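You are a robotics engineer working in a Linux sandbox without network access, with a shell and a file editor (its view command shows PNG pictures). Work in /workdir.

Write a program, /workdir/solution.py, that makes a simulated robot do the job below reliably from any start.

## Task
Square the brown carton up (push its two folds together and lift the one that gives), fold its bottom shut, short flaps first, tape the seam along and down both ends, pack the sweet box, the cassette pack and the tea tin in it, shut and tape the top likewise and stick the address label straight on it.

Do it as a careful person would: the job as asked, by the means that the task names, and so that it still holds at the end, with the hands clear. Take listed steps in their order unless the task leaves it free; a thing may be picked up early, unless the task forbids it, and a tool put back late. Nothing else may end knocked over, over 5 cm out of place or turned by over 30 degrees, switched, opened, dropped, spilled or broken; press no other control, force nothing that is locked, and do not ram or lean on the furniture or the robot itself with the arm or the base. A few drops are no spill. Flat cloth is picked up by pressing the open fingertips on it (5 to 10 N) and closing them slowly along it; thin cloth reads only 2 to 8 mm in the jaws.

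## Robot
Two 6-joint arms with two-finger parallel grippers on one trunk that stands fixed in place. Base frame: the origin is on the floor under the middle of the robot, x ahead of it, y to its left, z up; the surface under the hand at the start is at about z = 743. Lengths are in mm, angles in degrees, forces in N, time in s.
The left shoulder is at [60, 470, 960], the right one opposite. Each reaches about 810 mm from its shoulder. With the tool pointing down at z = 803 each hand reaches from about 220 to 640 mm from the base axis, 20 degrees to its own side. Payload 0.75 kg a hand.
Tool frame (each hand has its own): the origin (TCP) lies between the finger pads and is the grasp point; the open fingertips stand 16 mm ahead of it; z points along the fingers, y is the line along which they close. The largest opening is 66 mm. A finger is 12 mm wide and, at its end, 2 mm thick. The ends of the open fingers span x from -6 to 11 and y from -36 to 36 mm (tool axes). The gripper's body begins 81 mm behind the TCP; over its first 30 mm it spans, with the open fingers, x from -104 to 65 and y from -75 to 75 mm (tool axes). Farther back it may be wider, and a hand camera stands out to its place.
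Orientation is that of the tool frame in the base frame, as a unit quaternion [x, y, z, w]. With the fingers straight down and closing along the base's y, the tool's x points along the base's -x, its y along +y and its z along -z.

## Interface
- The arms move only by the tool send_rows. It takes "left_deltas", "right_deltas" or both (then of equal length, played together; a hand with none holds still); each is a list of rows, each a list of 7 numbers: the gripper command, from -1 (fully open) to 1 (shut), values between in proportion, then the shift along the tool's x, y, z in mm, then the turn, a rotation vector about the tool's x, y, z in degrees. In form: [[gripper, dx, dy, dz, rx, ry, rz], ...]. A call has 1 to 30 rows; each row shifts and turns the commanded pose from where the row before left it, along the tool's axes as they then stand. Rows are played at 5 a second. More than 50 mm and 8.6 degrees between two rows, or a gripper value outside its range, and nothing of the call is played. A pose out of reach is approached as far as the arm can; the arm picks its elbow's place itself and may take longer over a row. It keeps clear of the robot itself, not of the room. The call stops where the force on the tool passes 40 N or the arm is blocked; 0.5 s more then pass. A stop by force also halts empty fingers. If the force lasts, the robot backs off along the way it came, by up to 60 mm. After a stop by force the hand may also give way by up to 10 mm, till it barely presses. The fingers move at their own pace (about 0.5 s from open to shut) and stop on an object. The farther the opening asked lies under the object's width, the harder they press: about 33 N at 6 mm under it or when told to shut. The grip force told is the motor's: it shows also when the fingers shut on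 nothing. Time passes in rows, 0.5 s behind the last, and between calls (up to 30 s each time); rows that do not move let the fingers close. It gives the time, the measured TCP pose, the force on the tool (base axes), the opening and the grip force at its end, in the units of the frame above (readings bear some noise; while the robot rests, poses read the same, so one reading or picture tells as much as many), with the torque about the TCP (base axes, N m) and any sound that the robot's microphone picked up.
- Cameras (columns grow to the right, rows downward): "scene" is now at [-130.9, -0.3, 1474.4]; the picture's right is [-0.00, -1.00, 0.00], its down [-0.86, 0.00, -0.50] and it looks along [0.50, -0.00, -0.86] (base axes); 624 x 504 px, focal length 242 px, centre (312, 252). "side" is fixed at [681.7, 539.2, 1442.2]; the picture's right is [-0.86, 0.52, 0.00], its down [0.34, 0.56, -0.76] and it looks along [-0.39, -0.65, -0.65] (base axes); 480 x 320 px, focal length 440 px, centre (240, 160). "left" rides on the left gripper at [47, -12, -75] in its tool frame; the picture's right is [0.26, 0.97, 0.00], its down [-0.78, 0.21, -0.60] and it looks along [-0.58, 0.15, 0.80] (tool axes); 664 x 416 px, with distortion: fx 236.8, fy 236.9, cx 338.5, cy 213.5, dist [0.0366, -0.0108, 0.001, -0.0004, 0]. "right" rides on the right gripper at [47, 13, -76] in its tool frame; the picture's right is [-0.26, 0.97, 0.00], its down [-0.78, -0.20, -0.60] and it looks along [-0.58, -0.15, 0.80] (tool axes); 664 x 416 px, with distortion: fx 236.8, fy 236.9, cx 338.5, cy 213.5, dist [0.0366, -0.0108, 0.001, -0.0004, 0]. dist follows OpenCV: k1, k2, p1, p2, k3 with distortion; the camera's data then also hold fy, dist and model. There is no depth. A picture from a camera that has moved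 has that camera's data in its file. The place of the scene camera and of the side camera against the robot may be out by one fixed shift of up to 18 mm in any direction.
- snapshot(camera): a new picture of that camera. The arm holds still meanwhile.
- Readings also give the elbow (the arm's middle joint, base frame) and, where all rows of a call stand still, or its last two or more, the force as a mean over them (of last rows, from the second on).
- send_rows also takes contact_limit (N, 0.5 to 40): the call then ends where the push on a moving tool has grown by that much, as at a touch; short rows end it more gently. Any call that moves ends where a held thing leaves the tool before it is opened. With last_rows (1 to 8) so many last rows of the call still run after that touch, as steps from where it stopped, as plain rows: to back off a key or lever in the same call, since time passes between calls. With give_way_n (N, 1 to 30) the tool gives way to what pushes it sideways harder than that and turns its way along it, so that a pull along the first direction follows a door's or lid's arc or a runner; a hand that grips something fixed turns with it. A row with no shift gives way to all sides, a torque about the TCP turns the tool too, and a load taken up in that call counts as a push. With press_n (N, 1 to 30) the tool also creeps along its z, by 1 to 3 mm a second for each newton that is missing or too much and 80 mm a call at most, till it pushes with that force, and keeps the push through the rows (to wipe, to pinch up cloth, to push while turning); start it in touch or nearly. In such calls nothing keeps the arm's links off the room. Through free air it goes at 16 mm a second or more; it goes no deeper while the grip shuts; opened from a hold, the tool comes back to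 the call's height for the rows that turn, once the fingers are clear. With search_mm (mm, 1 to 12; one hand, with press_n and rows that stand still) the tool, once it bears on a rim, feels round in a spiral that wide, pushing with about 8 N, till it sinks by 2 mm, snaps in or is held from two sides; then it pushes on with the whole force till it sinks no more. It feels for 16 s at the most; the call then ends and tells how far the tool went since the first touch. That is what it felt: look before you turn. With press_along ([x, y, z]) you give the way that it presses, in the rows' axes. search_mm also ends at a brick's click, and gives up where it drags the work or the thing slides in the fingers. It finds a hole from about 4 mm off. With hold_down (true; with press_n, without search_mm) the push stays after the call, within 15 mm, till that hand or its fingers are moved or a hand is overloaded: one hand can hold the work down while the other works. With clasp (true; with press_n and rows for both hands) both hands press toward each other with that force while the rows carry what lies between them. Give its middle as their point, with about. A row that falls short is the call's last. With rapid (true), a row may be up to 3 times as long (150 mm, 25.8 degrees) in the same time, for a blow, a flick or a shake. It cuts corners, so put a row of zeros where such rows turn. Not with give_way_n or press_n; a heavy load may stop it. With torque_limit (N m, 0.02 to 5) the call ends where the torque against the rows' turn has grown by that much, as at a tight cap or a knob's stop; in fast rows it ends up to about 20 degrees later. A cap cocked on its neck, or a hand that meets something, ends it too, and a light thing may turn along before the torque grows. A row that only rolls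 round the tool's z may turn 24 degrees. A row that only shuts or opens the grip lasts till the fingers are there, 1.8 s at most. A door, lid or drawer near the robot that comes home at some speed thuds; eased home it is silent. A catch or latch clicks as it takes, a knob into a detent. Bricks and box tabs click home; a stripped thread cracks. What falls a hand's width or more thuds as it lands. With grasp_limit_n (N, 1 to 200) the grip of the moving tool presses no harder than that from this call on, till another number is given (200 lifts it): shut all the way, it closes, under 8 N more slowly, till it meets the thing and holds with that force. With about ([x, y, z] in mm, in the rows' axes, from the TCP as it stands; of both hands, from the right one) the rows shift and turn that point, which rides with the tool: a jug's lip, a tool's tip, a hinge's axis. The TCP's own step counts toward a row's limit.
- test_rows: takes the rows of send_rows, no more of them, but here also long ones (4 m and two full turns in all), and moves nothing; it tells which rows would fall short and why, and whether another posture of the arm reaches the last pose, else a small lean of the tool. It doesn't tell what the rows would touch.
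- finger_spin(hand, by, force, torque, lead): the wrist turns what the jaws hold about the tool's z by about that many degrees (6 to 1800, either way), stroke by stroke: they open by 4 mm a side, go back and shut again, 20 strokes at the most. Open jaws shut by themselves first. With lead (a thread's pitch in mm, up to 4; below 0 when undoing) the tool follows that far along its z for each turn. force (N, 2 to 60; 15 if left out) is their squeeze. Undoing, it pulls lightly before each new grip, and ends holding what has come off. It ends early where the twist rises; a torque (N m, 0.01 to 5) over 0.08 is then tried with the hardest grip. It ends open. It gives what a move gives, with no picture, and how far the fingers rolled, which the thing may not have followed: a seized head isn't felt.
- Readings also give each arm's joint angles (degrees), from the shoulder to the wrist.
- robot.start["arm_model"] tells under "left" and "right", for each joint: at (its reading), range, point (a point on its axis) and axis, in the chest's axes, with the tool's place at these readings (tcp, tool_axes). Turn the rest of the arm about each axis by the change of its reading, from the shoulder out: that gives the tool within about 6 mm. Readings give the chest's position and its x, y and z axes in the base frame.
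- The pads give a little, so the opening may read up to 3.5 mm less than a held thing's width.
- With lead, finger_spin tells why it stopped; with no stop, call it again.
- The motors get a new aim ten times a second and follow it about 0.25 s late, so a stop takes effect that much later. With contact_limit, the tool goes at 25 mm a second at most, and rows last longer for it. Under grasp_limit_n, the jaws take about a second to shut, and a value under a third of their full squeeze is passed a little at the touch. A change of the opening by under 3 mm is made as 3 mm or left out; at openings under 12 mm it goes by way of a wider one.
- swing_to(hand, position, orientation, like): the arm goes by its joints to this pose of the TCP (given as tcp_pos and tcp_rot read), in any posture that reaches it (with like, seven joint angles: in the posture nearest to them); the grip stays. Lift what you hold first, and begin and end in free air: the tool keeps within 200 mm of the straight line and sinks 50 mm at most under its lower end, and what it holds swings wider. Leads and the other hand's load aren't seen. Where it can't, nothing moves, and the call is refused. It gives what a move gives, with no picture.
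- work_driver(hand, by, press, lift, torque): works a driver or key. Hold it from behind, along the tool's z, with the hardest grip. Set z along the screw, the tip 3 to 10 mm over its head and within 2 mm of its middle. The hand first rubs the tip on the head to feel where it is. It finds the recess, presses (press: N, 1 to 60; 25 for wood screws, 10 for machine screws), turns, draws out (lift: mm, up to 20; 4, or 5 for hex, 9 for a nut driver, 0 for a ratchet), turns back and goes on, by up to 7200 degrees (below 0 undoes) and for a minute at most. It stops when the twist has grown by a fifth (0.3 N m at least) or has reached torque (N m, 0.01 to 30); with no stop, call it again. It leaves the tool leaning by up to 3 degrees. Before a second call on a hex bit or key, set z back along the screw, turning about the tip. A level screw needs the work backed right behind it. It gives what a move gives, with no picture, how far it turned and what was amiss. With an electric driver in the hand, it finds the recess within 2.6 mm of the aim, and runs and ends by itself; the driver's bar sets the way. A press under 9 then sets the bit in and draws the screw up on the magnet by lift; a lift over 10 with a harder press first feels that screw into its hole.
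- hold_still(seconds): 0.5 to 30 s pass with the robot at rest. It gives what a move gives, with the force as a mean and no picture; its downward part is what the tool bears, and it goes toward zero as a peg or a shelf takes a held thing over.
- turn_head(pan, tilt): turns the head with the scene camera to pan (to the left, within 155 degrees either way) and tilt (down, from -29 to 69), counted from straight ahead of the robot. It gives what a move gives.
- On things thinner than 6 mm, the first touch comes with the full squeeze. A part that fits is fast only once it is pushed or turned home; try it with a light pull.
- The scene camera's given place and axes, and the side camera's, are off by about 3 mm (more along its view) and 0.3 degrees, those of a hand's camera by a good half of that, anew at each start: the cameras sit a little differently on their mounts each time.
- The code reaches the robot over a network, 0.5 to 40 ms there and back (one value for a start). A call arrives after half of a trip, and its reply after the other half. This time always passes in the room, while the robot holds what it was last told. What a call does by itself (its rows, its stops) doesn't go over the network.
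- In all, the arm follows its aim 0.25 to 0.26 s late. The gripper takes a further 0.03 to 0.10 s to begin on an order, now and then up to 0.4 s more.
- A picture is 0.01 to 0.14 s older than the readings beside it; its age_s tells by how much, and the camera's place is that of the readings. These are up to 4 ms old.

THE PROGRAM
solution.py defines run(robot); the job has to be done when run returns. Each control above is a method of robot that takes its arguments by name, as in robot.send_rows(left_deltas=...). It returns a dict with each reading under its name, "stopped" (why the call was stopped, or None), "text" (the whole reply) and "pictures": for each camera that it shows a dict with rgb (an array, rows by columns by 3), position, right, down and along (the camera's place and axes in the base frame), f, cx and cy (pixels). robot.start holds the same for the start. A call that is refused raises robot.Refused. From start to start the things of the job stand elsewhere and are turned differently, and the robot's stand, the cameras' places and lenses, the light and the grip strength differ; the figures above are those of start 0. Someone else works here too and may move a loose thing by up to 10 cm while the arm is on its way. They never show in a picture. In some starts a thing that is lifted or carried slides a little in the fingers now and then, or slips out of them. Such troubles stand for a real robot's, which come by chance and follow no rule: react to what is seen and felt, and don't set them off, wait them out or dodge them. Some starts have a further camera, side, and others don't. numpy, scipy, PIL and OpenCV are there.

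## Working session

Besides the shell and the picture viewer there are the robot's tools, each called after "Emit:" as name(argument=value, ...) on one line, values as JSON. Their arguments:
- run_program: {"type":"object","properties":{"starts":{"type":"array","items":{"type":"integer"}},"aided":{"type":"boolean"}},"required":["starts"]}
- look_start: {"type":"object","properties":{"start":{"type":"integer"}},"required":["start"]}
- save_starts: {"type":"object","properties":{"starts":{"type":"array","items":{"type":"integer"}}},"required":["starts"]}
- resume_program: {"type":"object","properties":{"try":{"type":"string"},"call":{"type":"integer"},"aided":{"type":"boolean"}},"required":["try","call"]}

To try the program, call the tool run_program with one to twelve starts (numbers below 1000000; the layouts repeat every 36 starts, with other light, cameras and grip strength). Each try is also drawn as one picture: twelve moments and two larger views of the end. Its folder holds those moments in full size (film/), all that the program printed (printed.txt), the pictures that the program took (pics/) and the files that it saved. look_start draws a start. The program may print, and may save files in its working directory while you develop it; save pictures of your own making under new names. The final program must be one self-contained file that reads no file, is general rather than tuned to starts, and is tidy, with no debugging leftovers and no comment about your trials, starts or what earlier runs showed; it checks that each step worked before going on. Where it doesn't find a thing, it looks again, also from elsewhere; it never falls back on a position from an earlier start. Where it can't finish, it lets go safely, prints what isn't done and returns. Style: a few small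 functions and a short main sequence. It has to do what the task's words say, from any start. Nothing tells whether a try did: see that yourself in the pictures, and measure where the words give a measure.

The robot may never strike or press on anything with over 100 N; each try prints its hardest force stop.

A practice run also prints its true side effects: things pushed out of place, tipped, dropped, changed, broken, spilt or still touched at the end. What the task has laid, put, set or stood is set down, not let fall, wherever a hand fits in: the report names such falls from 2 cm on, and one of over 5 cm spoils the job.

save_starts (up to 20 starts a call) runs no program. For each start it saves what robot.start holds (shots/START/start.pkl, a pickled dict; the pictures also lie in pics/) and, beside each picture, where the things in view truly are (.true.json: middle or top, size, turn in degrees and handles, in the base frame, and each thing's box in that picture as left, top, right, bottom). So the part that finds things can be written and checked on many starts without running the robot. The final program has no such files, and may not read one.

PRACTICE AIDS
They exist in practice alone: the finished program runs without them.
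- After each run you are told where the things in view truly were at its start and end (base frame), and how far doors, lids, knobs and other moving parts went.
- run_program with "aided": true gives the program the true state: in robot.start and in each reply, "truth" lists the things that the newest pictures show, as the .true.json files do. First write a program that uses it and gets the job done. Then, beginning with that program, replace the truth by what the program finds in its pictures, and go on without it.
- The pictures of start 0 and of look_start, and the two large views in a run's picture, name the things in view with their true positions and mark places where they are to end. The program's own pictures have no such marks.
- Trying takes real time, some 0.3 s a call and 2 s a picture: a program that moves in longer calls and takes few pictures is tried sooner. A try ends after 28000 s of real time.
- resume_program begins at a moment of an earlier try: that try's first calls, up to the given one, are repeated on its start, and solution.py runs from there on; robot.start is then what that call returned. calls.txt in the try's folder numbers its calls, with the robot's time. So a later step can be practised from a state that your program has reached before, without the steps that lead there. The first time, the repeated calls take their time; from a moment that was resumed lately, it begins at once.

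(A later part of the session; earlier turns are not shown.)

```bash
cd /workdir && cat src/p4_arms.py
```

```text
# ---------------------------------------------------------------- moving the arms

LAG = np.array([0.1, 0.95, 0.42, 0.2, 0.22, 0.2])    # how far each joint trails its command by friction
GIVE = np.array([0.39, 0.36, 0.2, 0.9, 0.25, 2.5])   # how far each gives way per N m
MARGIN = 25                                          # kept round the arms on free ways

# A pose of the tool, the force with which one of its points is to push, and the jaws' opening.
Aim = namedtuple("Aim", "T force point width", defaults=(ZERO, ZERO, None))
# What a hand holds, in the tool frame: balls that fill it, its weight and middle, the side that stays up.
Load = namedtuple("Load", "balls weight middle top")
NO_LOAD = Load(np.zeros((0, 4)), 0, ZERO, ZERO)


class Arm:
    """An arm: where it is meant to be, and what its soft joints have to be told for that."""

    def __init__(self, hand, state, reading):
        self.hand, self.state, self.bias, self.load = hand, state, np.zeros(6), NO_LOAD
        self.width = reading[hand + "_width"]
        self.read(reading)
        self.restart()

    def read(self, reading):
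        self.joints = np.delete(np.array(reading[self.hand + "_joint angles"], float), 2)
        self.opening = reading[self.hand + "_width"]
        self.told = pose(reading[self.hand + "_tcp_pos"], Rotation.from_quat(reading[self.hand + "_tcp_rot"]).as_matrix())

    def restart(self):
        """Take the place that the arm has reached as its command."""
        self.meant, self.sent, self.sent_pose = self.joints, self.joints, self.told
        self.way, self.force = np.zeros(6), ZERO

    @property
    def q(self):
        return self.meant + self.state[self.hand]

    @property
    def aim(self):
        return forward(self.hand, self.q)

    @property
    def tool(self):
        """Where the tool truly is."""
        return forward(self.hand, self.joints + self.state[self.hand])

    def balls(self, postures, width=None):
        return arm_balls(self.hand, postures, self.opening if width is None else width, self.load.balls)

    def command(self, q, force=ZERO, point=ZERO):
        """The joint command that takes the arm on to this posture, pushing with this force."""
        self.way = np.clip(self.way + (q - self.q) * 10, -1, 1)
        self.meant, self.force = q - self.state[self.hand], force
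        torque = joint_torques(self.hand, q, force, point)
        torque += joint_torques(self.hand, q, UP * self.load.weight, self.load.middle)
        return np.clip(self.meant + LAG * self.way + self.bias + GIVE * torque, LOWEST - 4, HIGHEST + 4)

    def line(self, aim, count):
        """Commands and openings for a straight way in so many steps."""
        postures = inverse(self.hand, between(self.aim, aim.T, shares(count)), np.sign(self.q[4]))
        if leeway(postures) < -8 or np.abs(postures[0] - self.q).max() > 170:
            raise Failed(f"the {self.hand} arm does not reach")
        forces = self.force + np.outer(shares(count), aim.force - self.force)
        widths = np.linspace(self.width, self.width if aim.width is None else aim.width, count + 1)[1:]
        self.width = widths[-1]
        return [(self.command(q, force, aim.point), width) for q, force, width in zip(postures, forces, widths)]

    def rows_needed(self, sent):
        return max(steps(self.sent_pose, forward(self.hand, sent), 44, 7.4), int(np.abs(sent - self.sent).max() / 12) + 1)

    def rows(self, sent, width, count):
        rows = []
        for T in forward(self.hand, self.sent + np.outer(shares(count), sent - self.sent)):
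            step, self.sent_pose = inv(self.sent_pose) @ T, T
            rows.append([float(v) for v in (np.clip(1 - width / 33, -1, 1), *step[:3, 3], *rotvec(step))])
        self.sent = sent
        return rows


def leeway(postures):
    """How near the joints come to their ends."""
    return min((postures - LOWEST).min(), (HIGHEST - postures).min())


def dense(poses, length, angle):
    return np.concatenate([[poses[0]], *[between(A, B, shares(steps(A, B, length, angle))) for A, B in zip(poses, poses[1:])]])


class Arms:
    """Both arms, with straight moves and free ways round what obstacles() lists."""

    def __init__(self, robot, state, obstacles):
        self.robot, self.state, self.obstacles, self.heard = robot, state, obstacles, ""
        self.arm = {hand: Arm(hand, state, robot.start) for hand in SIDE}

    def __getitem__(self, hand):
        return self.arm[hand]

    def call(self, control, **arguments):
        try:
            reading = getattr(self.robot, control)(**arguments)
        except self.robot.Refused as refusal:
            raise Failed(str(refusal)) from None
        self.heard += " ".join(line for line in reading["text"].split("\n") if "heard" in line)
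        for arm in self.arm.values():
            arm.read(reading)
        trouble = reading["stopped"] or next((key for key in reading if "out of reach" in key), None)
        if trouble:
            for arm in self.arm.values():
                arm.restart()
            raise Failed(trouble)

    def play(self, commands):
        rows = {hand: [] for hand in commands}
        for moment in zip(*commands.values()):
            count = max(self[hand].rows_needed(sent) for hand, (sent, _) in zip(commands, moment))
            for hand, (sent, width) in zip(commands, moment):
                rows[hand] += self[hand].rows(sent, width, count)
        for i in range(0, min(map(len, rows.values())), 30):
            self.call("send_rows", **{hand + "_deltas": r[i:i + 30] for hand, r in rows.items()})

    def move(self, step=30, **paths):
        """Move one hand or both in straight lines, by so many millimetres a row."""
        commands = {hand: [] for hand in paths}
        for moment in zip(*paths.values()):
            count = max(steps(self[hand].aim, aim.T, step, 2 + step / 6) for hand, aim in zip(paths, moment))
            for hand, aim in zip(paths, moment):
                commands[hand] += self[hand].line(aim, count)
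        self.play(commands)

    def follow(self, paths, **legs):
        """Run these legs of the hands' paths, each by so many millimetres a row."""
        for leg, step in legs.items():
            self.move(step, **{hand: path[leg] for hand, path in paths.items() if leg in path})

    def grip(self, hand, width):
        self[hand].width = width
        self.play({hand: [(self[hand].sent, width)] * 2})
        return self[hand].opening

    def wait(self, seconds):
        self.call("hold_still", seconds=seconds)

    def learn(self, *hands):
        """In free air: make up from now on for what the joints fall short by."""
        for hand in hands:
            self[hand].bias += 0.8 * np.clip(self[hand].meant - self[hand].joints, -1.5, 1.5)

    def room(self, hand, postures, parts):
        """For each posture and ball of an arm, the distance to the parts and to the other arm."""
        other = self["left" if hand == "right" else "right"]
        (middles, radii), (places, sizes) = self[hand].balls(postures), other.balls([other.q])
        room = np.minimum(distance(middles, parts), (norm(middles[:, :, None] - places[0]) - sizes).min(2))
        return room - radii, middles

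    def rate(self, hand, path, parts, load=NO_LOAD):
        """How well an arm can follow a path (below 0: not at all), and its postures on the way."""
        aims = [aim for leg in path.values() for aim in leg]
        ratings, poses = [], dense([aim.T for aim in aims], 40, 15)
        for bend in (1, -1):
            postures = inverse(hand, poses, bend)
            rating = min(leeway(postures), 12)
            if rating > -6:
                swing = np.abs(np.diff(postures[:, 3], prepend=postures[0, 3])).max()
                middles, radii = arm_balls(hand, postures, max(aim.width or 0 for aim in aims), load.balls)
                height = (middles[..., 2] - radii)[:, :BODY_BALLS].min() - self.state["table"][3]
                rating = min(rating, (distance(middles, parts) - radii - 5).min() / 2, height, (90 - swing) / 5)
            ratings.append((rating - np.abs(postures[:, 3]).max() / 100, postures))
        return max(ratings, key=first)

    def choose(self, hand, paths, parts, load=NO_LOAD):
        """The best of some paths, earlier ones being liked better: its rating, the postures on it and the path."""
        return best_of((*self.rate(hand, path, parts, load), path) for path in paths)

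    def route(self, hand, goal, but):
        """Postures through which an arm gets to the goal without touching anything."""
        arm, parts, random = self[hand], self.obstacles(*but), np.random.default_rng(0)
        end_room, end_places = self.room(hand, np.array([arm.q, goal]), parts)

        def clear(a, b, margin):
            postures = np.linspace(a, b, int(np.abs((b - a) * [1, 1, 1, 0.5, 0.6, 0.4]).max() / 2.5) + 2)
            room, places = self.room(hand, postures, parts)
            needed = np.where(norm(places[:, None] - end_places) < 130, end_room - 4, margin).min(1)
            tops = forward(hand, postures)[:, 2, :3] @ arm.load.top
            return (room >= np.minimum(needed, margin)).all() and tops.min() > -0.25

        if clear(arm.q, goal, MARGIN):
            return [goal]
        for margin in (MARGIN, MARGIN / 3):
            shifts = [UP * 70, UP * 150, UP * 250, *random.normal((-40, 0, 130), 90, (8, 3))]
            outs, ins = ([end, *[q for q in (shifted(hand, end, s) for s in shifts) if clear(end, q, margin)]]
                         for end in (arm.q, goal))
            ways = [[a, b] for a in outs for b in ins]
            for _ in range(150):
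                a, b = random.choice(outs), random.choice(ins)
                ways.append([a, np.clip(random.normal((a + b) / 2 - [0, 20, 0, 0, 0, 0], 25), LOWEST, HIGHEST), b])
            for way in sorted(ways, key=lambda way: norm(np.diff([arm.q, *way, goal], axis=0)).sum()):
                if all(clear(a, b, margin) for a, b in zip(way, way[1:])):
                    return [*way, goal]
        raise Failed(f"the {hand} arm finds no free way")

    def swing(self, hand, goals, step=40):
        """Move an arm by its joints. Rows cannot steer a nearly straight wrist, so swing_to takes over there."""
        arm, postures = self[hand], []
        for a, b in zip([arm.q, *goals], goals):
            postures += list(a + np.outer(shares(int(np.abs((b - a) * [10, 10, 8, 4, 6, 4]).max() / step) + 1), b - a))
        for straight, stretch in itertools.groupby(postures, lambda q: abs(q[4]) < 20):
            commands = [(arm.command(q), arm.width) for q in stretch]
            if straight and abs(commands[-1][0][3] - arm.joints[3]) > 4:
                sent = commands[-1][0]
                T = forward(hand, sent)
                self.call("swing_to", hand=hand, position=T[:3, 3].tolist(), like=np.insert(sent, 2, 0).tolist(),
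                          orientation=Rotation.from_matrix(T[:3, :3]).as_quat().tolist())
                arm.sent, arm.sent_pose = sent, T
            else:
                self.play({hand: commands})

    def travel(self, hand, goal, width=None, but=()):
        """Take an arm to a posture by a free way."""
        arm = self[hand]
        if width is not None and width < arm.width:
            self.grip(hand, width)
        self.swing(hand, self.route(hand, goal, but), 25 if arm.load.weight else 40)
        self.learn(hand)
        if width is not None and width > arm.width:
            self.grip(hand, width)
```

```bash
cd /workdir && cat src/p5_cell.py src/p6_ways.py
```

```text
# ---------------------------------------------------------------- what is known of the work

PARK = np.array([-10, -35, 125, 0, 70, 0.0])
SURVEY = np.array([[0, -5, 105, 0, 80, 0], [0, -15, 115, 40, 80, -60], [5, 0, 135, 75, 65, 40], [25, 15, 90, 45, 70, 90],
                   [50, 30, 70, 0, 65, -100], [70, 0, 110, -20, 40, -10], [75, -10, 138, -70, 45, 60],
                   [10, -15, 140, -100, -45, -90.0]])
# Where the things are looked for: the middle of a region, its half sizes, and their turns.
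ANYWHERE = (480, -200), (300, 660)
REGIONS = {"sweet box": (*ANYWHERE, range(0, 180, 10)), "cassette pack": (*ANYWHERE, range(0, 180, 10)), "tea tin": (*ANYWHERE, [0]),
           "tape gun": (*ANYWHERE, range(-180, 180, 8)), "feeder": (*ANYWHERE, range(-180, 1, 12)),
           "carton": ((450, -200), (220, 320), range(-135, -40, 3)), "leaflet": ((740, -250), (170, 350), range(-125, -55, 3)),
           "table": ((580, -230), (140, 330), range(-116, -64, 2))}
THINGS = [name for name in REGIONS if name != "table"]


def grid(x, y, step):
    """Level shifts of up to so much either way."""
    return np.array([(*place, 0) for place in itertools.product(*(np.arange(-(r // step), r // step + 1) * step for r in (x, y)))], float)


class Cell:
    """The table and the things on it. Their state is x, y, turn and height; that of the arms and cameras is their error."""

    def __init__(self, robot):
        self.robot = robot
        self.state = {name: np.zeros(6) for name in ("left", "right", "left camera", "right camera", "scene camera")}
        self.state.update(table=np.array([550, -200, -90, 741.0]), size=np.array([1165, 680.0]), square=np.array([2.0]), flaps=np.zeros(4))
        self.lying, self.lower, self.wood = True, 0, BROWN
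        self.arms = Arms(robot, self.state, self.obstacles)

    def frame(self, name, place=None):
        x, y, turned, height = self.state[name] if place is None else (*place, 0)[:4]
        T = pose((x, y, height + (name != "table") * self.state["table"][3]), rot(UP * turned))
        if name != "carton":
            return T
        if self.lying:
            return T @ pose(UP * (WIDTH / 2 * sin(self.state["square"][0]) + CARD), rot(X * 90))
        return T @ pose(UP * (LID if self.lower else 53.5 + FLAP))

    def parts(self, name, place=None):
        if name == "plate":
            return [PLATE]
        T = self.frame(name, place)
        if name == "table":
            return [block(T, (*-self.state["size"] / 2, -25), (*self.state["size"] / 2, 0), self.wood)]
        if name == "carton":
            return carton_parts(T, self.state["square"][0], self.state["flaps"], [self.lower] * 4)
        return SHAPES[name](T)

    def obstacles(self, *but):
        return TRUNK + [part for name in REGIONS if name in self.state and name not in but for part in self.parts(name)]

    def fit(self, views, names, spreads, reaches=(4, 3, 2, 1.5)):
        priors = {name: (self.state[name] * (len(spread) < 6), spread) for name, spread in spreads.items()}
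        return fit_edges(views, self.state, lambda _: [part for name in names for part in self.parts(name)],
                         priors, self.obstacles("table", *names), reaches)

    def find(self, view, name, middle, shifts, turns, height=0):
        """Search a picture for a thing. Gives how well the best place matches."""
        state, found = self.state, []
        taken = np.array([ZERO, *[apply(self.frame(other), UP * 5) for other in THINGS if other in state and other != name]])
        for turned in turns:
            state[name] = np.array([*middle, turned, height], float)
            scores = match(view, state, self.parts(name), [PLATE], shifts, 1.5)
            scores *= distance(taken - shifts[:, None], self.parts(name)).min(1) > 4
            found.append((scores.max(), state[name] + [*shifts[scores.argmax()], 0]))
        fitted = []
        for _, state[name] in sorted(found, key=lambda pair: -pair[0])[:4]:
            self.fit([view], [name], {name: (20, 20, 8 * (name != "tea tin"), 0)})
            fitted.append((match(view, state, self.parts(name), self.obstacles("table", name), ZERO[None], 0.7)[0], state[name]))
        score, state[name] = max(fitted, key=lambda pair: pair[0])
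        return score

    def find_all(self, view):
        """Find each thing in the scene camera's picture. Gives the names of those that do not match well."""
        self.wood = tuple(np.median(sample(view.rgb, view.project(self.state, (520, -200, 740) + grid(150, 400, 20))), 0))
        self.scores = {name: self.find(view, name, middle, grid(*size, 12), turns, 741 * (name == "table"))
                       for name, (middle, size, turns) in REGIONS.items()}

    def align(self, hand, views):
        """Find roughly by how much an arm's joints are misread."""
        parts = [part for name in THINGS for part in self.parts(name)]
        for blur, spread in ((5, 2.5), (2.5, 1)):
            strokes = [stroke_ends(parts, *seen_strokes(view, self.state, parts, TRUNK, 6 * blur)) for view in views]

            def score(errors):
                total = np.zeros(len(errors))
                for view, ends in zip(views, strokes):
                    places = forward(hand, view.joints[hand] + errors) @ inv(forward(hand, view.joints[hand])) @ view.told
                    uv = view.pixels(apply(inv(places), ends[::len(ends) // 100 + 1].reshape(-1, 3)))
                    total += edge_score(view, uv.reshape(len(errors), -1, 2, 2), blur).sum(1)
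                return total

            self.state[hand] = search(score, self.state[hand], spread * np.array([0.6, 0.5, 0.5, 1, 1, 1]))

    def calibrate(self, views):
        """Fit the things, the table's height and the errors of the arms and cameras to all pictures at once."""
        places = {name: (20, 20, 5 * (name != "tea tin"), 0) for name in THINGS}
        places.update({"table": (0, 0, 0, 10), "scene camera": [9] * 3 + [0.3] * 3})
        self.fit(views[:1], [*THINGS, "plate"], places, (6, 4, 3, 2))
        for hand in SIDE:
            self.align(hand, [view for view in views if view.camera == hand])
            places.update({hand: (1.5, 0.7, 0.7, 3, 3, 3), hand + " camera": [2] * 3 + [0.2] * 3})
        return self.fit(views, [*THINGS, "plate"], places, (12, 10, 8, 5, 4, 3, 2))
# ---------------------------------------------------------------- the hands' paths
# A path is a dict of legs, each a list of aims. These functions give the paths that a hand may take for one step.
# B is the carton's pose, with x along its seam and z up; F is the place on the table under it.

TIP, PAD = np.array([9.0, 0, 16]), np.array([2.0, 0, 16])       # the fingers' end: its edge under the camera, its middle


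def raised(T, height):
    return pose(UP * height) @ T


def pointing(azimuth, lean):
    """The fingers point down, but by so much toward the azimuth, with the hand's camera beneath."""
    return rot(UP * azimuth) @ rot(Y * (180 - lean))


def touch(B, place, R, force=ZERO, width=None, point=TIP):
    return Aim(B @ pose(place - R @ point, R), B[:3, :3] @ force, point, width)


def drag_paths(places):
    """Draw the flat carton over the table under the open fingertips."""
    for lean, spot, azimuth in itertools.product((0, 10), ((10, 0), (90, 30), (-70, -30)), (90, 135, 45, 180, 0, 270)):
        def aim(F, height, push=0):
            return touch(F, (*spot, height), pointing(azimuth, lean), -UP * push, 66, PAD)

        yield {"touch": [aim(places[0], 50), aim(places[0], 9), aim(places[0], 7, 8)],
               "carry": [aim(F, 7, 8) for F in places], "leave": [aim(places[-1], 9), aim(places[-1], 50)]}


def square_paths(F, hand, squeeze):
    """Push the folds together and lift the right one in an arc; then draw it far past square, as the card springs back."""
    for sway, way in itertools.product((0, 12), (1, -1)):
        def aim(u, height, tilt, force=ZERO):
            R = rot(X * sway) @ axes((SIDE[hand] * sin(tilt), 0, -cos(tilt)), -way * Y)
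            width, point = (0, (2, -2 * way, 16)) if hand == "left" else (66, (2, -33 * way, 12))
            return touch(F, (u, 0, height), R, force, width, np.array(point, float))

        def arc(angle):
            fold = np.array([LENGTH + WIDTH * cos(angle), 0, WIDTH * sin(angle)])
            force = np.interp(angle, (8, 25, 50), (squeeze + 4, 13, 6)) * unit(fold)
            if hand == "left":
                return aim(-107, 1, np.interp(angle, (10, 95), (23, 49)), force * X - 2 * UP)
            return aim(fold[0] - 108, fold[2], 18.5 - angle / 10, -force)

        def over(angle, push, above=0):
            return aim(112 + WIDTH * cos(angle), 16 + WIDTH * sin(angle) + above, -5, -(UP + X / 4) * push)

        if hand == "left":
            path = {"touch": [aim(-123, 60, 23), aim(-123, 1, 23), aim(-110, 1, 23, -2 * UP)],
                    "pop": [aim(-105, 1, tilt, X * squeeze - 2 * UP) for tilt in (23, 23, 23, 23, 23, 20, 18, 20, 23, 26, 29, 26, 23)]}
            rest = {"leave": [aim(-112, 3, 46), aim(-150, 45, 46), aim(-215, 105, 46)]}
        else:
            path = {"touch": [aim(274, 60, 17), aim(274, 5, 17), aim(260, 5, 17, -UP)],
                    "pop": [aim(261, height, 17, -X * squeeze) for height in [5] * 3 + [19.5] * 10]}
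            rest = {"press": [aim(125, 163, -2, -8 * UP - 2 * X)], "over": [*[over(a, 8) for a in (90, 100, 110, 120)], over(120, 5, -31)],
                    "back": [over(120, 0, -20), over(118, 0, 60)]}
        yield {**path, "start": [arc(15), arc(25)], "lift": [arc(45), arc(65), arc(85)], **rest}


def clasp(poses, side, spot, width, squeeze, attitude):
    """Press on an end wall of the carton through a list of its poses; attitude(B) is the hand's, in the carton's axes."""
    def aim(B, gap, force=0):
        return touch(B, (-side * (END + gap), *spot), attitude(B), side * X * force, width, PAD)

    start, end = poses[0], poses[-1]
    return {"touch": [aim(start, 22), aim(start, 8), aim(start, 0), aim(start, 0, squeeze)],
            "carry": [aim(B, 0, squeeze) for B in [*dense(poses, 25, 7), end]], "leave": [aim(end, 0), aim(end, 6), aim(end, 22)]}


def roll_poses(B, angle, F, height):
    """The carton is lifted, rolled about its seam and set down with its middle so high over F."""
    lifted, end = raised(B, F[2, 3] + 185 - B[2, 3]), raised(F, 185) @ turn(X * (angle == -180) * 180)
    return [B, lifted, lifted @ turn(X * angle / 2), end, raised(end, height - 185)]


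def roll_paths(poses, hand):
    """Carry the carton between the open fingertips, which only grip when they stand nearly square on it."""
    for roll in (180, 165, 195, 150, 210):
        R = rot(X * roll) @ axes(SIDE[hand] * X, -UP)
        yield clasp(poses, SIDE[hand], (0, -22), 66, 11, lambda B: R @ rot(Y * -10 * (B[2, :3] @ R[:, 0])))


def slide_paths(poses, hand):
    """Slide the standing carton between the backs of the shut fingers."""
    side = SIDE[hand]
    for sway, way in itertools.product((0, -20, 20, -40, 45), (1, -1)):
        R = rot(X * sway) @ axes((side * sin(32), 0, -cos(32)), -way * Y)
        yield clasp(poses, side, (-52, 20), 0, 4, lambda B: R)


def flap_point(u, side, angle, radius, off):
    """A point by a long flap that is folded inward by the angle, so far off its middle plane to the outside."""
    return u, side * (HINGE[1] - radius * sin(angle) + off * cos(angle)), 53 + radius * cos(angle) + off * sin(angle)


def flare_paths(B, hand):
    """Fold a long flap outward."""
    side = SIDE[hand]
    legs = {"fold": [(0, 115, -22), (0, 55, -22), *[(-angle, 52, -4) for angle in range(0, 121, 20)]], "leave": [(-60, 52, -25), (-10, 115, -25)]}
    for lean, azimuth in itertools.product((30, 42), (0, -25, 25)):
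        R = pointing(90 - 90 * side + azimuth, lean)
        yield {leg: [touch(B, flap_point(-8 * side, side, *point), R, width=0) for point in arc] for leg, arc in legs.items()}


SHORT_ARC = [(-35, 60), (-5, 55), (20, 42), (35, 22), (38, -2)]     # inward and upward from a short flap's hinge


def shut_paths(B, hand, flare):
    """Both hands fold the short flaps. The left one straddles the far long flap and pinches it over them for the right one to hold."""
    for lean, azimuth in itertools.product((45, 55, 35), (0, 15, -15)) if hand == "left" else ():
        def aim(inward, up, tilt, width=66, back=0):
            R = rot(X * tilt) @ pointing(azimuth, lean)
            place = np.array([inward - HINGE[0], 33 + flare / 4, 49 + up]) - R[:, 2] * back
            return touch(B, place, R, width=width, point=TIP - Y * (width / 2 + 1))

        pinch = [aim(*SHORT_ARC[-1], 50, width) for width in (66, 55, 44, 33, 22, 22, 22, 22)]
        yield {"short": [aim(*point, -0.8 * flare) for point in SHORT_ARC], "pinch": pinch,
               "hand_over": [aim(38, 3, 50, 36), aim(38, 3, 50, 36, 80), aim(38, 3, 50, 36, 80), aim(38, 3, 50, 36, 80)]}
    for lean, azimuth in itertools.product((35, 45, 28), (160, 135, 180)) if hand == "right" else ():
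        def aim(*place, push=0):
            return touch(B, place, pointing(azimuth, lean), -UP * push, 0)

        short = [aim(HINGE[0] - inward, -15, 49 + up) for inward, up in SHORT_ARC]
        yield {"short": short, "pinch": [*short[-1:] * 5, aim(75, -15, 115), aim(50, 38, 115), aim(50, 38, 75)],
               "hand_over": [aim(50, 38, 75), aim(50, 38, 75), aim(50, 38, LID), aim(50, 38, LID, push=10)]}


def hold_paths(B, flare):
    """The left hand folds the near long flap and rests with a finger on either one. Later it moves beside the seam."""
    for azimuth, lean in itertools.product((0, -20, 20), (48, 58, 38)):
        R, lead = pointing(azimuth, lean), TIP + Y * 34
        arc = [(-flare - 10, 45, 30), *[(angle, 50, 6) for angle in np.linspace(-flare, 86, 7)]]
        yield {"fold": [*[touch(B, flap_point(-80, -1, *point), R, width=66, point=lead) for point in arc], touch(B, (-70, 0, LID + 9), R)],
               **steady_path(B)}


def steady_path(B):
    hold = [touch(B, (-60, 0, LID + up), pointing(-50, 48), -UP * push, 66) for up, push in ((9, 0), (0, 0), (0, 14))]
    aside = [touch(B, (-45, 58, LID + up), pointing(-55, 52), -UP * push, 0) for up, push in ((8, 0), (0, 0), (0, 18))]
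    return {"hold": hold, "aside": hold[:1] + aside}


GUN_GRIP = pose((-56, -17.5, 24), axes((cos(50), 0, -sin(50)), UP))
GUN_HELD = pose((-60, -19, 24), axes((cos(39), 0, -sin(39)), UP))       # once lifted, its handle comes to lean on the gripper
CANT = 15       # the roller leans on its free end, which keeps the gun's side plate off the carton


def rolling(B, grip, u, down, face, slant, twist=0, push=0, v=0):
    """The roller bears on the carton so far along and below its top; face is -90 on the first end, 0 on top, 90 on the last.

    The gun slants by so much from the upright, and the hand is turned on by twist, as the gun yields in its grip."""
    normal, travel = np.array([-sin(face), 0, cos(face)]), np.array([-cos(face), 0, -sin(face)])
    R = rot(-travel * CANT) @ axes(-Y, (sin(slant), 0, -cos(slant))) @ rot(X * twist / 2)
    T = B @ pose((u, v, LID - down) + 17.5 * normal, R) @ pose(-ROLLER) @ turn(-UP * twist, grip[:3, 3]) @ grip
    return Aim(T, B[:3, :3] @ (0.35 * travel - normal) * push, apply(inv(grip), ROLLER))


TAPING = {"near": [(END + 25, 20, -90, 12), (END + 22, 62, -90, 12)],
          "up": [(END + 2, 62, -90, 12), (END, 48, -90, 12, 8, 4), (END, 0, -90, 20, 8, 4), (END, 0, -45, 22, 6, 3),
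                 (END - 10, 0, 0, 22, 4, 3), (80, 0, 0, 14, 2, 5, 3), (55, 0, 0, 3, 0, 8, 4), (30, 0, 0, 3, 0, 8, 4)],
          "along": [(-95, 0, 0, 3, 0, 8, 4), (-END - 4, 0, 0, 10, 0, 5, 4), (-END - 10, -5, 45, 30, -2, 0, 6), (-END - 12, 16, 90, 66, -3, 0, 8)],
          "down": [(-END, 14, 90, 66, -7, 6, 8), (-END + 5, 46, 90, 66, -7, 6, 12)],
          "cut": [(-END, 52, 90, 42, -6, 3, 12), (-END - 25, 52, 90, 46, -3, 0, 8), (-END - 30, -40, 90, 30)]}


def tape_path(B, grip):
    return {leg: [rolling(B, grip, *point) for point in points] for leg, points in TAPING.items()}


# Where each of the goods is to stand in the carton (x, y, turn) and how far the hand leans that puts it there.
PACKING = {"sweet box": (-25, 21, 8, 0), "cassette pack": (-30, -30, 8, 0), "tea tin": (72, -22, 0, 28)}


def goods_grip(name, azimuth, lean):
    return pose(UP * (GOODS[name][2] - 15), pointing(azimuth, lean)) @ pose(-PAD)


def pack_path(B, name, grip):
    """Into the middle of the carton's mouth, sideways and down onto its floor."""
    x, y, turned, _ = PACKING[name]
    places = [(0.6 * x, -25, 105), (0.7 * x, 0.6 * y, 45), (x, y, 25), (x, y, -35), (x, y, -47)]
    aims = [Aim(B @ pose(place, rot(UP * turned)) @ grip) for place in places]
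    return {"lower": aims, "leave": aims[::-1]}


def label_aim(L, way, y, height, width):
    """The jaws lie over and under the near end of the label, whose middle is at L."""
    return touch(L, (0, y, height), axes((0, cos(29), -sin(29)), way * X), width=width, point=PAD)


def peel_path(feeder, way):
    L = feeder @ pose((0, -38.5, 75))
    return {"near": [label_aim(L, way, -66, 4, 26)], "touch": [label_aim(L, way, -27, 4, 26)],
            "lift": [label_aim(L, way, -27, 30, 0), label_aim(L, way, -35, 75, 0)]}


def lay_path(L, way):
    return {"lay": [label_aim(L, way, *place, 0) for place in ((-14, 75), (-14, 42), (-22, 25), (-26, 12), (-27, 6))],
            "leave": [label_aim(L, way, *place, 14) for place in ((-27, 11), (-27, 11), (-27, 11), (-60, 11), (-110, 40))]}


def smooth_paths(L):
    """Press the label's far end down, and rub all of it on once the other hand has let go."""
    legs = {"press": [(0, 32, 50, 0), (0, 32, 8, 0), (0, 32, 0, 0), (0, 32, 0, 6), (0, 32, 0, 6), (0, 2, 0, 6)],
            "rub": [(x, y, 0, 6) for x, y in ((0, -36), (18, -36), (18, 36), (-18, 36), (-18, -36))] + [(-18, -36, 0, 0), (-18, -36, 50, 0)]}
    for lean, azimuth in itertools.product((25, 35, 45), (-90, -115, -65, -140, -40)):
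        yield {leg: [touch(L, place, pointing(azimuth, lean), -UP * push, 0) for *place, push in points] for leg, points in legs.items()}
```

```bash
cd /workdir && for f in dev/e_sq_ok.py dev/e_pack_ok.py dev/e_top.py dev/e_tape_ok.py dev/e_label_ok.py; do echo "#### $f"; cat $f; done
```

```text
#### dev/e_sq_ok.py
def main(b):
    b.quiet=True
    b.snap('scene'); T=b.T; st(b)
    z=743
    def fr():
        global u,v,w,f
        c=np.array([*T['brown carton']['centre'][:2],z]); C=rot('z',T['brown carton']['yaw'])
        u,v,w=C.T; f=lambda *a:c+C@a
    def tl(p,t,g=1): R=frame(sind(t)*u-cosd(t)*w,x=-v); return p-R@[2,-2,16],R,g
    def tr(p,t,g=-1): R=frame(-sind(t)*u-cosd(t)*w,x=-v); return p-R@[2,-33,12],R,g
    fr(); lt,rt,zl,zr=23,17,1.5,5.5
    b.both([tl(f(-123,0,60),lt),tl(f(-123,0,25),lt)],[tr(f(274,0,60),rt),tr(f(274,0,30),rt)],learn=True)
    b.both([tl(f(-123,0,zl),lt),tl(f(-110,0,zl),lt)],[tr(f(274,0,zr),rt),tr(f(260,0,zr),rt)],step=8)
    for F in(14,18,22,26,30):
        b.push={'left':u*F,'right':-u*F}
        b.both([tl(f(-105,0,zl),lt)]*3,[tr(f(261,0,zr),rt)]*3,step=8)
        b.both([tl(f(-105,0,zl),t) for t in(23,23,20,18,20,23,26,29,26,23)],[tr(f(261,0,zr+14),rt)],step=8); st(b,F)
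        if T['left wall']['now']>4: break
    def arc(a,t):
        d=unit([220+150*cosd(a),0,150*sind(a)]); F=np.interp(a,[8,25,50],[22,13,6])*(d[0]*u+d[2]*w)
        b.push={'left':F*[1,1,0],'right':-F}
        b.both([tl(f(-107,0,zl),np.interp(a,[10,95],[23,49]))],[tr(f(112+150*cosd(a),0,150*sind(a)),t)],step=12)
        print(a,b.F('left'),b.F('right'),end=''); st(b)
    for a,t in[(15,17),(25,16),(45,14),(65,12),(85,10)]: arc(a,t)
    b.snap('side','right')
    b.push['right']=-u*2-w*8
    b.go('right',*tr(f(112+150*cosd(85),0,163),-2),step=4,turn=3); st(b)
    b.push['left']=u*0; b.by('left',-u*100+w*60); st(b)
    b.snap('side','right')
    P=lambda a,h=0:tr(f(112+150*cosd(min(a,120)),0,16+150*sind(a)+h),-5)
    b.via('right',[P(a) for a in np.linspace(90,120,4)],step=10); print(T['left wall']['now'])
    b.push['right']=-w*3; b.via('right',[P(a) for a in np.linspace(120,172,6)],step=12)
    b.r.hold_still(seconds=8)
    print(T['left wall']['now'],b.F('right')); b.snap('side')
    b.push['right']=w*0; b.go('right',*P(118,60),step=10); print('free',T['left wall']['now'])
    b.snap('scene')
#### dev/e_pack_ok.py
def carry(P,paths=slide_paths):
    W=reach(['carton'],**{h:paths(P,h) for h in SIDE})
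    A.move(12,**{h:W[h][:4] for h in W}); sf('clasp'); n=len(W['left'])//2
    A.move(25,**{h:W[h][4:n] for h in W}); snap('side'); A.move(25,**{h:W[h][n:-3] for h in W}); sf('down'); A.move(12,**{h:W[h][-3:] for h in W}); expect(P[-1]); snap('scene'); sf('free')
def main():
    snap('scene','side'); r=A['right']
    Bx=lambda x,y,a,z=LID:pose((x,y,TZ+z),rot(UP*a))
    #_paths(B,h) for h in SIDE})
    # for h in W}); sf(60); A.move(12,**{h:W[h][6:-2] for h in W}); sf(120); snap('side'); A.wait(2); A.move(15,**{h:W[h][-2:] for h in W}); sf('flared'); snap('side')
    A.travel('right',np.array([-10,-35,125,0,70,0.]))
    for n in GOODS:
        B=boxT(); l=PACKING[n][3]; O=on(n); best=(-99,)
        for az in(0,180):
            g=goods_grip(n,az,l if az==0 else -1.3*l); p=A.choose('left',[pack_path(B,n,g)],obstacles('table','carton',*GOODS))
            k=A.choose('left',[[Aim(O@turn(UP*a)@g,width=66)] for a in range(0,360,180 if l==0 else 30)],obstacles('table',n))
            if min(p[0],k[0])>best[0]: best=(min(p[0],k[0]),g,p,k)
        _,g,p,k=best; q=k[2][0]; print(n,best[0])
        A.travel('left',shifted('left',q,UP*70),66); A.swing('left',[shifted('left',q,UP*35),q],12); print('w',A.grip('left',GOODS[n][1]-6),R.last['left_grip_force'])
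        A['left'].load=Load(np.c_[apply(inv(g),(CORNERS+UP)*GOODS[n]/2),[3]*8],1,ZERO,ZERO)
        A.swing('left',[shifted('left',q,UP*90)],20); A.travel('left',p[2][0],but=[n]); print(F('left')); A.move(12,left=p[1]); snap('side'); sf('in'); print(apply(inv(boxT()),R.T[n]['centre']))
        A.grip('left',GOODS[n][1]+8); A['left'].load=NO_LOAD; A.move(20,left=p[1][::-1]); snap('left'); sf('out'); print(apply(inv(boxT()),R.T[n]['centre']))
    shut(61)
def shut(fl):
    snap('scene'); B=boxT(); W=reach(['carton',*GOODS],**{h:shut_paths(B,h,fl) for h in SIDE})
    for a,b in((0,3),(3,5),(5,6),(6,10),(10,13),(13,15),(15,17)):
        A.move(10,**{h:W[h][a:b] for h in W}); snap('side'); sf(b)
    W=reach(['carton',*GOODS],left=fold_paths(B,fl)); A.move(12,left=W['left'][:5]); snap('side'); sf('fold'); A.move(12,left=W['left'][5:]); A.wait(2); snap('side'); sf('folded')
    A.move(15,**{h:[A[h].aim,raised(A[h].aim,80)] for h in SIDE}); snap('side'); sf('free')
#### dev/e_top.py
def carry(P,paths=slide_paths):
    W=reach(['carton',*GOODS],**{h:paths(P,h) for h in SIDE})
    A.move(12,**{h:W[h][:4] for h in W}); A.move(20,**{h:W[h][4:-3] for h in W}); sf('down'); A.move(12,**{h:W[h][-3:] for h in W}); expect(P[-1]); snap('scene'); sf('free')
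def shut(fl):
    snap('scene'); B=boxT(); W=reach(['carton',*GOODS],**{h:shut_paths(B,h,fl) for h in SIDE})
    for a,b in((0,5),(5,10),(10,13),(13,17)):
        A.move(10,**{h:W[h][a:b] for h in W}); sf(b)
    B=boxT(); W=reach(['carton',*GOODS],left=hold_paths(B,fl)); A.move(12,left=W['left'][:4]); snap('side'); sf('fold'); A.move(12,left=W['left'][4:]); snap('side'); sf('folded')
    A.move(15,right=[A['right'].aim,raised(A['right'].aim,80)]); sf('free')
def tape():
    n='red tape gun'; r=A['right']; O=on(n); k,q=A.rate('right',[Aim(O@GUN_GRIP,width=66)],obstacles('table',n)); q=q[0]; print('gun',k,q)
    A.travel('right',shifted('right',q,UP*70),66); A.swing('right',[shifted('right',q,UP*35),q],10); print('w',A.grip('right',0))
    r.load=Load(np.c_[apply(inv(GUN_GRIP),GUN_BALLS[:,:3]),GUN_BALLS[:,3]],5,apply(inv(GUN_GRIP),(20,0,29)),GUN_GRIP[2,:3])
    A.swing('right',[shifted('right',q,UP*50),shifted('right',q,UP*110)],12); snap('scene')
    hold=lambda:inv(gunin()[0]) if r.opening>10 else GUN_GRIP
    B=boxT(); g=hold(); k,qs=A.rate('right',tape_path(B,g),TRUNK); print('tape',k); A.travel('right',qs[0],but=[n]); rs('near'); g=hold()
    def go(step,L): A.move(step,right=[rolling(B,g,*l) for l in L]); rs(L[-1][:3],0)
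    go(5,FIRST_END[:3]); go(4,FIRST_END[3:6]); go(6,FIRST_END[6:]); A.move(12,left=aside_path(B)); go(7,SEAM[:1]); go(6,SEAM[1:])
    o=0
    for u,*l in LAST_END: go(4,[(u+o,*l)]); o+=.7*(inv(B)@r.tool-inv(B)@r.aim)[0,3]
    snap('side'); go(5,CUT[:2]); go(10,CUT[2:]); snap('scene'); g=hold()
    k,q=A.rate('right',[O@g],obstacles('table',n)); q=q[0]; A.travel('right',shifted('right',q,UP*60),but=[n]); A.swing('right',[shifted('right',q,UP*30),q],10); A.grip('right',66); r.load=NO_LOAD; A.swing('right',[shifted('right',q,UP*80)],15)
    A.move(15,left=[A['left'].aim,raised(A['left'].aim,80)]); A.travel('left',np.array([30,-25,115,0,70,0.])); snap('side'); sf()
def main():
    snap('scene','side')
    carry([boxT(),pose((410,-110,TZ+LID),rot(UP*-40))]); shut(61); tape()
#### dev/e_tape_ok.py
def main():
    snap('scene','side'); r=A['right']; B=boxT(); hold=lambda:inv(gunin()[0]) if r.opening<30 else GUN_GRIP; g=hold(); n='red tape gun'; O=pose((502,-338,TZ),rot(UP*28))
    r.load=Load(np.c_[apply(inv(g),GUN_BALLS[:,:3]),GUN_BALLS[:,3]],5,apply(inv(g),(20,0,29)),g[2,:3]); A.move(10,left=next(hold_paths(B,0))[-2:])
    def go(step,*L): A.move(step,right=[rolling(B,g,*l) for l in L]); rs(np.round(L[-1][:3]),0)
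    go(10,(END+25,30,-90,12),FIRST_END[0]); A.learn('right')
    go(5,*FIRST_END[1:4]); go(5,*FIRST_END[4:7]); go(6,*FIRST_END[7:])
    A.move(12,left=aside_path(B)); go(7,*SEAM); go(4,*LAST_END[:2]); go(8,*LAST_END[2:]); snap('side','scene'); g=hold()
    k,q=A.rate('right',[O@g],obstacles('table',n)); q=q[0]; A.travel('right',shifted('right',q,UP*60),but=[n]); A.swing('right',[shifted('right',q,UP*30),q],10); A.grip('right',66); r.load=NO_LOAD; A.swing('right',[shifted('right',q,UP*80)],15)
    A.move(15,left=[A['left'].aim,raised(A['left'].aim,80)])
    reach([],left=[[touch(B,(-190,0,LID+40),pointing(0,65),width=66)]]); snap('left')
    Fd=on('label feeder'); print(R.T['address label'])
    P=lambda way,*L:[touch(Fd,(0,y,z),axes((0,cos(28),-sin(28)),way*X),width=24,point=TIP-7*X) for y,z in L]
    W=reach(['label feeder'],left=[P(w,(-105,77),(-66,75)) for w in(1,-1)]); snap('left'); A.move(6,**W); snap('left'); print(A.grip('left',0)); snap('left'); lb()
    T=A['left'].aim
    for d in(10,30,70): A.move(6,left=[raised(T,d)]); lb(); snap('left')
    snap('side')
def lb(): t=R.T['address label']; print('label',t['centre'],t['yaw'],t.get('tilt'),apply(inv(A['left'].tool),t['centre']),F('left'),R.T['label feeder']['centre'])
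#### dev/e_label_ok.py
def lb(tag=''):
    t=R.T['address label']; B=boxT(); print('label',tag,R.n,apply(inv(B),t['centre'])-UP*LID,round(wrap(t['yaw']-heading(B[:3,0]))),t.get('tilt'),t['foot_top_z'],F('left'),F('right'))
def main():
    snap('scene','side'); B=boxT(); A['left'].width=0
    L=B@pose((0,-36,LID),rot(UP*-90)); way=np.sign((A['left'].aim[:3,0])@on('label feeder')[:3,0]); print(way)
    Rl=axes((0,cos(30),-sin(30)),way*X)
    P=lambda w,*l:[touch(L,(0,y,z),Rl,width=w,point=TIP-7*X) for y,z in l]
    W=reach(['carton',*GOODS],left=[P(0,(-14,75),(-14,42),(-22,25),(-26,12),(-27,5))])['left']
    A.move(8,left=W[:2]); snap('side','left'); lb('touch'); A.move(6,left=W[2:]); snap('side','left'); lb('down')
    Q=lambda az,le,*l:[touch(L,(x,y,z),pointing(az,le),-UP*f,0) for x,y,z,f in l]
    ways=[(az,le) for le in(25,35) for az in(-90,-110,-130)]
    W=reach(['carton',*GOODS],right=[Q(az,le,(0,32,50,0),(0,32,8,0),(0,32,0,0),(0,32,0,8),(0,32,0,8)) for az,le in ways])['right']; A.move(8,right=W); snap('side'); lb('pressed')
    Rr=(inv(L)@W[0].T)[:3,:3]; Q=lambda *l:[touch(L,(x,y,z),Rr,-UP*f,0) for x,y,z,f in l]
    A.move(6,right=Q((0,0,0,8))); lb('mid')
    A.move(3,left=P(14,(-27,11),(-27,11))); snap('left'); lb('open'); A.move(5,left=P(14,(-60,11))); snap('left','side'); lb('out'); A.move(15,left=P(14,(-110,40)))
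    A.move(6,right=Q((0,-38,0,8),(0,-38,0,0),(0,-38,60,0))); snap('side','left','right'); lb('done')
```

```bash
cd /workdir && for f in dev/shim.py dev/dog.py dev/dry.py dev/sv.py dev/survey_test.py dev/e_survey.py dev/t_cell.py last mk3 dev/lay.py; do echo "#### $f"; cat $f; done; ls old dev/st
```

```text
#### dev/shim.py
# ---- dev only
import builtins, pickle, time, traceback
np.set_printoptions(precision=1, suppress=True, linewidth=190)
OUT=open('out.txt','w')
def print(*a,**k): builtins.print(*a,**k,file=OUT,flush=True)
class Rec:
    def __init__(s,r): s.r=r; s.start=r.start; s.Refused=r.Refused; s.T={}; s.n=0; s.last=r.start; s.pics=[]; s.note(r.start)
    def note(s,rep):
        for t in rep.get('truth') or []: s.T[t['name'].replace('brown carton ','')]=t
        for l in rep['text'].split('\n'):
            if 'heard' in l or 'out of reach' in l or 'clear' in l: print('   !',s.n,l[:160])
        if rep['stopped']: print('   !!',s.n,rep['stopped'][:200])
        if 'left_width' in rep: s.last=rep
    def __getattr__(s,k):
        def f(**kw):
            s.n+=1
            old=s.last; rep=getattr(s.r,k)(**kw); s.note(rep)
            return rep
        return f
#### dev/dog.py
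import threading as _th, os as _os
_dog=_th.Timer(900,lambda:_os._exit(3)); _dog.daemon=True; _dog.start()
#### dev/dry.py
# dry.py truth.pkl : runs solution.py (mk3 build) on a perfect fake robot
import sys,os,pickle
T,last=pickle.load(open(sys.argv[1],'rb')); [t.setdefault('name',n) for n,t in T.items()]; os.chdir('/tmp')
exec(open('/workdir/solution.py').read())
def expect(B):
    for n,s in(('left wall',-1),('right wall',1)): R.T[n]['centre']=apply(B,X*s*111.7)
class Fake:
    Refused=KeyError; start=dict(last,truth=list(T.values()),text='',stopped=None)
    def __getattr__(s,k):
        def f(**kw):
            r={k:v for k,v in s.start.items() if k!='truth'}
            for h in SIDE:
                for row in kw.get(h+'_deltas',[]): assert norm(row[1:4])<=50 and norm(row[4:])<=8.6,row
                a=A[h]; P=forward(h,a.meant); r.update({h+'_joint angles':np.insert(a.meant,2,0),h+'_width':a.width,h+'_tcp_pos':P[:3,3],h+'_tcp_rot':Rotation.from_matrix(P[:3,:3]).as_quat()})
            return r
        return f
run(Fake()); builtins.print(''.join(l for l in open('out.txt') if ' sq ' not in l))
#### dev/sv.py
import sys,pickle,glob,time
for f in sorted(glob.glob('/workdir/src/p[1-8]*.py')): exec(compile(open(f).read(),f,'exec'))
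np.set_printoptions(precision=1,suppress=True,linewidth=200)
def load(s):
    L,T=pickle.load(open(sorted(glob.glob(f'/workdir/runs/07[5-9]_start{s}/log.pkl'))[-1],'rb'))
    return [View(c,dict(p,rgb=cv2.imdecode(p['rgb'],1)),j,w) for c,p,j,w in L],T
def show(view,state,parts,sc=1,crop=None,others=()):
    im=cv2.resize(view.rgb,None,fx=sc,fy=sc,interpolation=cv2.INTER_CUBIC)
    uv=view.project(state,stroke_ends(parts,*seen_strokes(view,state,parts,others)))
    for a,b in (uv+.5)*sc-.5: cv2.line(im,tuple(((a*.7+b*.3)*16).astype(int).tolist()),tuple(((a*.3+b*.7)*16).astype(int).tolist()),(0,255,0),1,cv2.LINE_AA,4)
    return im if crop is None else im[int(crop[1]*sc):int(crop[3]*sc),int(crop[0]*sc):int(crop[2]*sc)]
def sheet(ims,cols,name='a'):
    h,w=max(i.shape[0] for i in ims),max(i.shape[1] for i in ims); W=np.zeros((h*-(-len(ims)//cols),w*cols,3),np.uint8)
    for k,i in enumerate(ims): W[k//cols*h:k//cols*h+i.shape[0],k%cols*w:k%cols*w+i.shape[1]]=i
    cv2.imwrite(f'/workdir/v/{name}.png',W[...,::-1])
TN={'tape gun':'red tape gun','feeder':'label feeder','carton':'brown carton'}
def tru(T,n):
    t=T.get(TN.get(n,n))
    if t is None: return np.full(3,np.nan)
    return np.array([*(np.array(t['centre']))[:2],t['yaw']])
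def err(C,T,n): e=C.state[n][:3]-tru(T,n); e[2]=wrap(e[2],180 if n in GOODS else 360)*(n!='tea tin'); return e
def f(a,d=0): return '('+' '.join(f'{x:.{d}f}' for x in np.ravel(a))+')'
def cell(s):
    class Rb: start=pickle.load(open(f'/workdir/shots/{s%36}/start.pkl','rb'))
    return Cell(Rb)
#### dev/survey_test.py
exec(open('/workdir/dev/sv.py').read())
for s in map(int,sys.argv[1:]):
    V,T=load(s); C=cell(s); S=C.state; t0=time.time()
    if len(V)==20: del V[17],V[8]
    C.find_all(V[0]); t1=time.time(); m=C.calibrate(V[:-1]); C.fit(V[:-1],['table'],{'table':(20,20,3,0),'size':(20,20)},(8,6,4,3))
    print(s,f(list(C.scores.values()),2),f'met {m.mean():.2f} dz {S["table"][3]-T["sweet box"]["foot_top_z"][0]:.1f}',*[f(err(C,T,n)) for n in THINGS],f(S['table']),f(S['size']),round(t1-t0),round(time.time()-t1))
    pickle.dump(S,open(f'/workdir/dev/st/{s}.pkl','wb')); cv2.imwrite(f'/tmp/s{s:02d}.png',show(V[0],S,C.obstacles()[5:],1,(60,70,590,330))[...,::-1])
#### dev/e_survey.py
PARK=np.array([-10,-35,125,0,70,0.])
SURVEY=np.array([[0,-5,105,0,80,0],[0,-15,115,40,80,-60],[5,0,135,75,65,40],[25,15,90,45,70,90],[50,30,70,0,65,-100],[70,0,110,-20,40,-10],[75,-10,138,-70,45,60],[45,10,130,-70,-50,30],[10,-15,140,-100,-45,-90.]])
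def run(robot):
    R=Rec(robot); S={'left':np.zeros(6),'right':np.zeros(6),'table':[743]}
    OBS=TRUNK+[block(pose((520,0,750))@turn(Y*36),(0,-900,0),(200,300,335)),block(pose(),(0,-2000,0),(2000,2000,830))]
    A=Arms(R,S,lambda *b:OBS); L=[]
    def snap(c):
        rep=R.snapshot(camera=c); p=dict(rep['pictures'][c]); p['rgb']=cv2.imencode('.png',p['rgb'])[1]
        L.append((c,p,{h:A[h].joints for h in SIDE},{h:A[h].opening for h in SIDE}))
    try:
        A.take(R.turn_head(pan=-10,tilt=52))
        for h in SIDE: A.travel(h,PARK,66)
        snap('scene')
        for h in SIDE:
            for q in SURVEY: A.travel(h,q); snap(h)
            A.travel(h,PARK)
        snap('scene')
    except Exception: print(traceback.format_exc()[-300:])
    pickle.dump((L,R.T),open('log.pkl','wb'))
    R.turn_head(pan=150,tilt=0)
#### dev/t_cell.py
OFF={'left':np.array([0,.16,-.35,-.92,1.54,-.23]),'right':np.array([-1.09,-.32,-.42,2.72,1.89,-.04]),'table':[743]}
TZ=743
def snap(*c):
    for k in c: R.snapshot(camera=k)
def boxT():
    T=R.T
    if 'right wall' not in T: a=T['brown carton']['yaw']; return pose(T['left wall']['centre'],rot(UP*a))@pose(X*111.7)
    l,r=np.array(T['left wall']['centre']),np.array(T['right wall']['centre']); return pose((l+r)/2,rot(UP*heading(r-l)))
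def on(n): t=R.T[n]; return pose([*t['centre'][:2],TZ],rot(UP*t['yaw']))
def flaps():
    e,o=('bottom',('front','right','back','left')) if boxT()[2,3]>TZ+100 else ('top',('back','right','front','left'))
    return [round(R.T.get(f'{k} {e} flap',{'now':0})['now']) for k in o]
def obstacles(*but):
    P={'table':[block(pose(),(-1000,-2000,0),(2000,2000,TZ))],'trunk':TRUNK,'carton':carton_parts(boxT(),90,flaps(),[0]*4),'leaflet':[block(pose((680,20,TZ))@turn(Y*36),(0,-230,0),(40,230,330))]}
    for n in('sweet box','cassette pack','tea tin','label feeder','red tape gun'):
        if n in R.T: s=np.array(R.T[n]['size']); P[n]=[block(on(n),s*[-.5,-.5,0],s*[.5,.5,1])]
    G=on('red tape gun'); P['red tape gun']=[block(G,(-20,-45,0),(88,64,58)),block(G,(-157,-32,0),(-20,-3,44)),block(G,(80,-64,0),(154,-10,58))]
    return [p for n in P if n not in but for p in P[n]]
def F(h): return np.round(R.last[h+'_wrist_force'])
def sf(tag=''): B=boxT(); print(' ',tag,R.n,B[:3,3].round(),round(heading(B[:3,0])),R.T['brown carton']['tilt'],'sq',round(R.T['left wall']['now']),flaps(),F('left'),F('right'),*[(A[h].tool-A[h].aim)[:3,3].round() for h in SIDE])
def reach(but,**ways):
    P={}
    for h,w in ways.items():
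        r,P[h],qs=A.choose(h,w,obstacles('table',*but)); print('   rate',h,round(r,1),qs.min(0).round(),qs.max(0).round())
        if r<-5: raise Failed('no way')
        A.travel(h,qs[0],P[h][0].width,[b for b in but if b!='carton'])
    return P
def run(robot):
    global R,A
    R=Rec(robot); A=Arms(R,OFF,obstacles)
    R.T.setdefault('red tape gun',dict(name='red tape gun',centre=[502,-340,772],yaw=28,size=[307,125,58]))
    for h in SIDE:
        if robot.start[h+'_grip_force']>5: A[h].width=0
        A.take(R.swing_to(hand=h,position=R.last[h+'_tcp_pos'],orientation=R.last[h+'_tcp_rot'],like=R.last[h+'_joint angles'])); A[h].bias[1]=-.8
    t0=time.process_time()
    try: main()
    except Exception: print(traceback.format_exc()[-300:]); snap('side')
    pickle.dump((R.T,{k:v for k,v in R.last.items() if k!='pictures'}),open('truth.pkl','wb'))
    print('cpu',time.process_time()-t0)
def expect(B): pass
def gunin():
    t=R.T['red tape gun']; c,h=apply(inv(A['right'].tool),[t['centre'],t['handles'][0]]); x=unit((c-h)*[1,0,1]); G=np.column_stack([x,-Y,np.cross(x,-Y)])
    y=np.degrees(np.arcsin(-(c-h)[1]/94.6))-10.7; return pose(c,G@rot(UP*y))@pose(-UP*29),y
def rs(tag,pic=True):
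    if pic: snap('scene')
    G,y=gunin(); Q=inv(boxT())@A['right'].tool@G; B=boxT()
    print(tag,R.n,'roller',(apply(Q,ROLLER)-UP*LID).round(),'yield',round(y),'beta',round(heading((-Q[2,0],Q[0,0]))),'side',round(90-acos(Q[1,0])),'tilt',R.T['red tape gun']['tilt'],'grip',inv(G)[:3,3].round(),round(heading((G[2,0],G[0,0]))),F('right'),A['right'].opening,flaps()[::2])
#### last
#!/bin/bash
# last [cols scale n] : print out.txt of the newest run, montage of its last n pictures
cd /workdir; R=${RUN:-$(ls -dt runs/* | head -1)}; echo $R $(tail -1 $R/calls.txt); cat $R/out.txt | tr -d "'" | sed 's/\. / /g; s/\.\]/]/g; s/\[ */[/g' | tr -s ' ' | cut -c1-200; cat $R/printed.txt | tail -15
python3 dev/mont.py v/a.png ${1:-3} ${2:-0.8} $(ls $R/pics/*.png | grep -v "${SKIP:-/000_}" | tail -n ${3:-12})
#### mk3
#!/bin/sh
cd /workdir; cat src/p1_math.py dev/dog.py src/p2_shapes.py src/p4_arms.py src/p6_ways.py dev/shim.py dev/t_cell.py "$@" > solution.py; python3 -m py_compile solution.py; date
#### dev/lay.py
import json,glob
def layout(s):
    T={}
    for f in glob.glob(f'/workdir/shots/{s}/pics/*.true.json'):
        for t in json.load(open(f))['things']: T[t['name']]=t
    return T
if __name__=='__main__':
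  for s in range(36):
    T=layout(s); print(s,*[f"{k}({T[n]['centre'][0]:.0f},{T[n]['centre'][1]:.0f},{T[n]['yaw']:.0f})" if n in T else k+'?' for k,n in(('C','brown carton'),('s','sweet box'),('c','cassette pack'),('t','tea tin'),('G','red tape gun'),('F','label feeder'),('L','brown carton leaflet'))])
dev/st:
0.pkl
1.pkl
11.pkl
2.pkl
3.pkl
4.pkl
5.pkl
6.pkl
7.pkl
8.pkl
9.pkl
L0.pkl
L1.pkl
L11.pkl
L12.pkl
L13.pkl
L14.pkl
L15.pkl
L16.pkl
L17.pkl
L18.pkl
L19.pkl
L2.pkl
L20.pkl
L21.pkl
L22.pkl
L23.pkl
L24.pkl
L25.pkl
L26.pkl
L27.pkl
L28.pkl
L29.pkl
L3.pkl
L30.pkl
L31.pkl
L32.pkl
L33.pkl
L34.pkl
L35.pkl
L4.pkl
L5.pkl
L6.pkl
L7.pkl
L8.pkl
L9.pkl

old:
p1_math.py
p2_shapes.py
p3_vision.py
p4_arms.py
p5_cell.py
p6_ways.py
```

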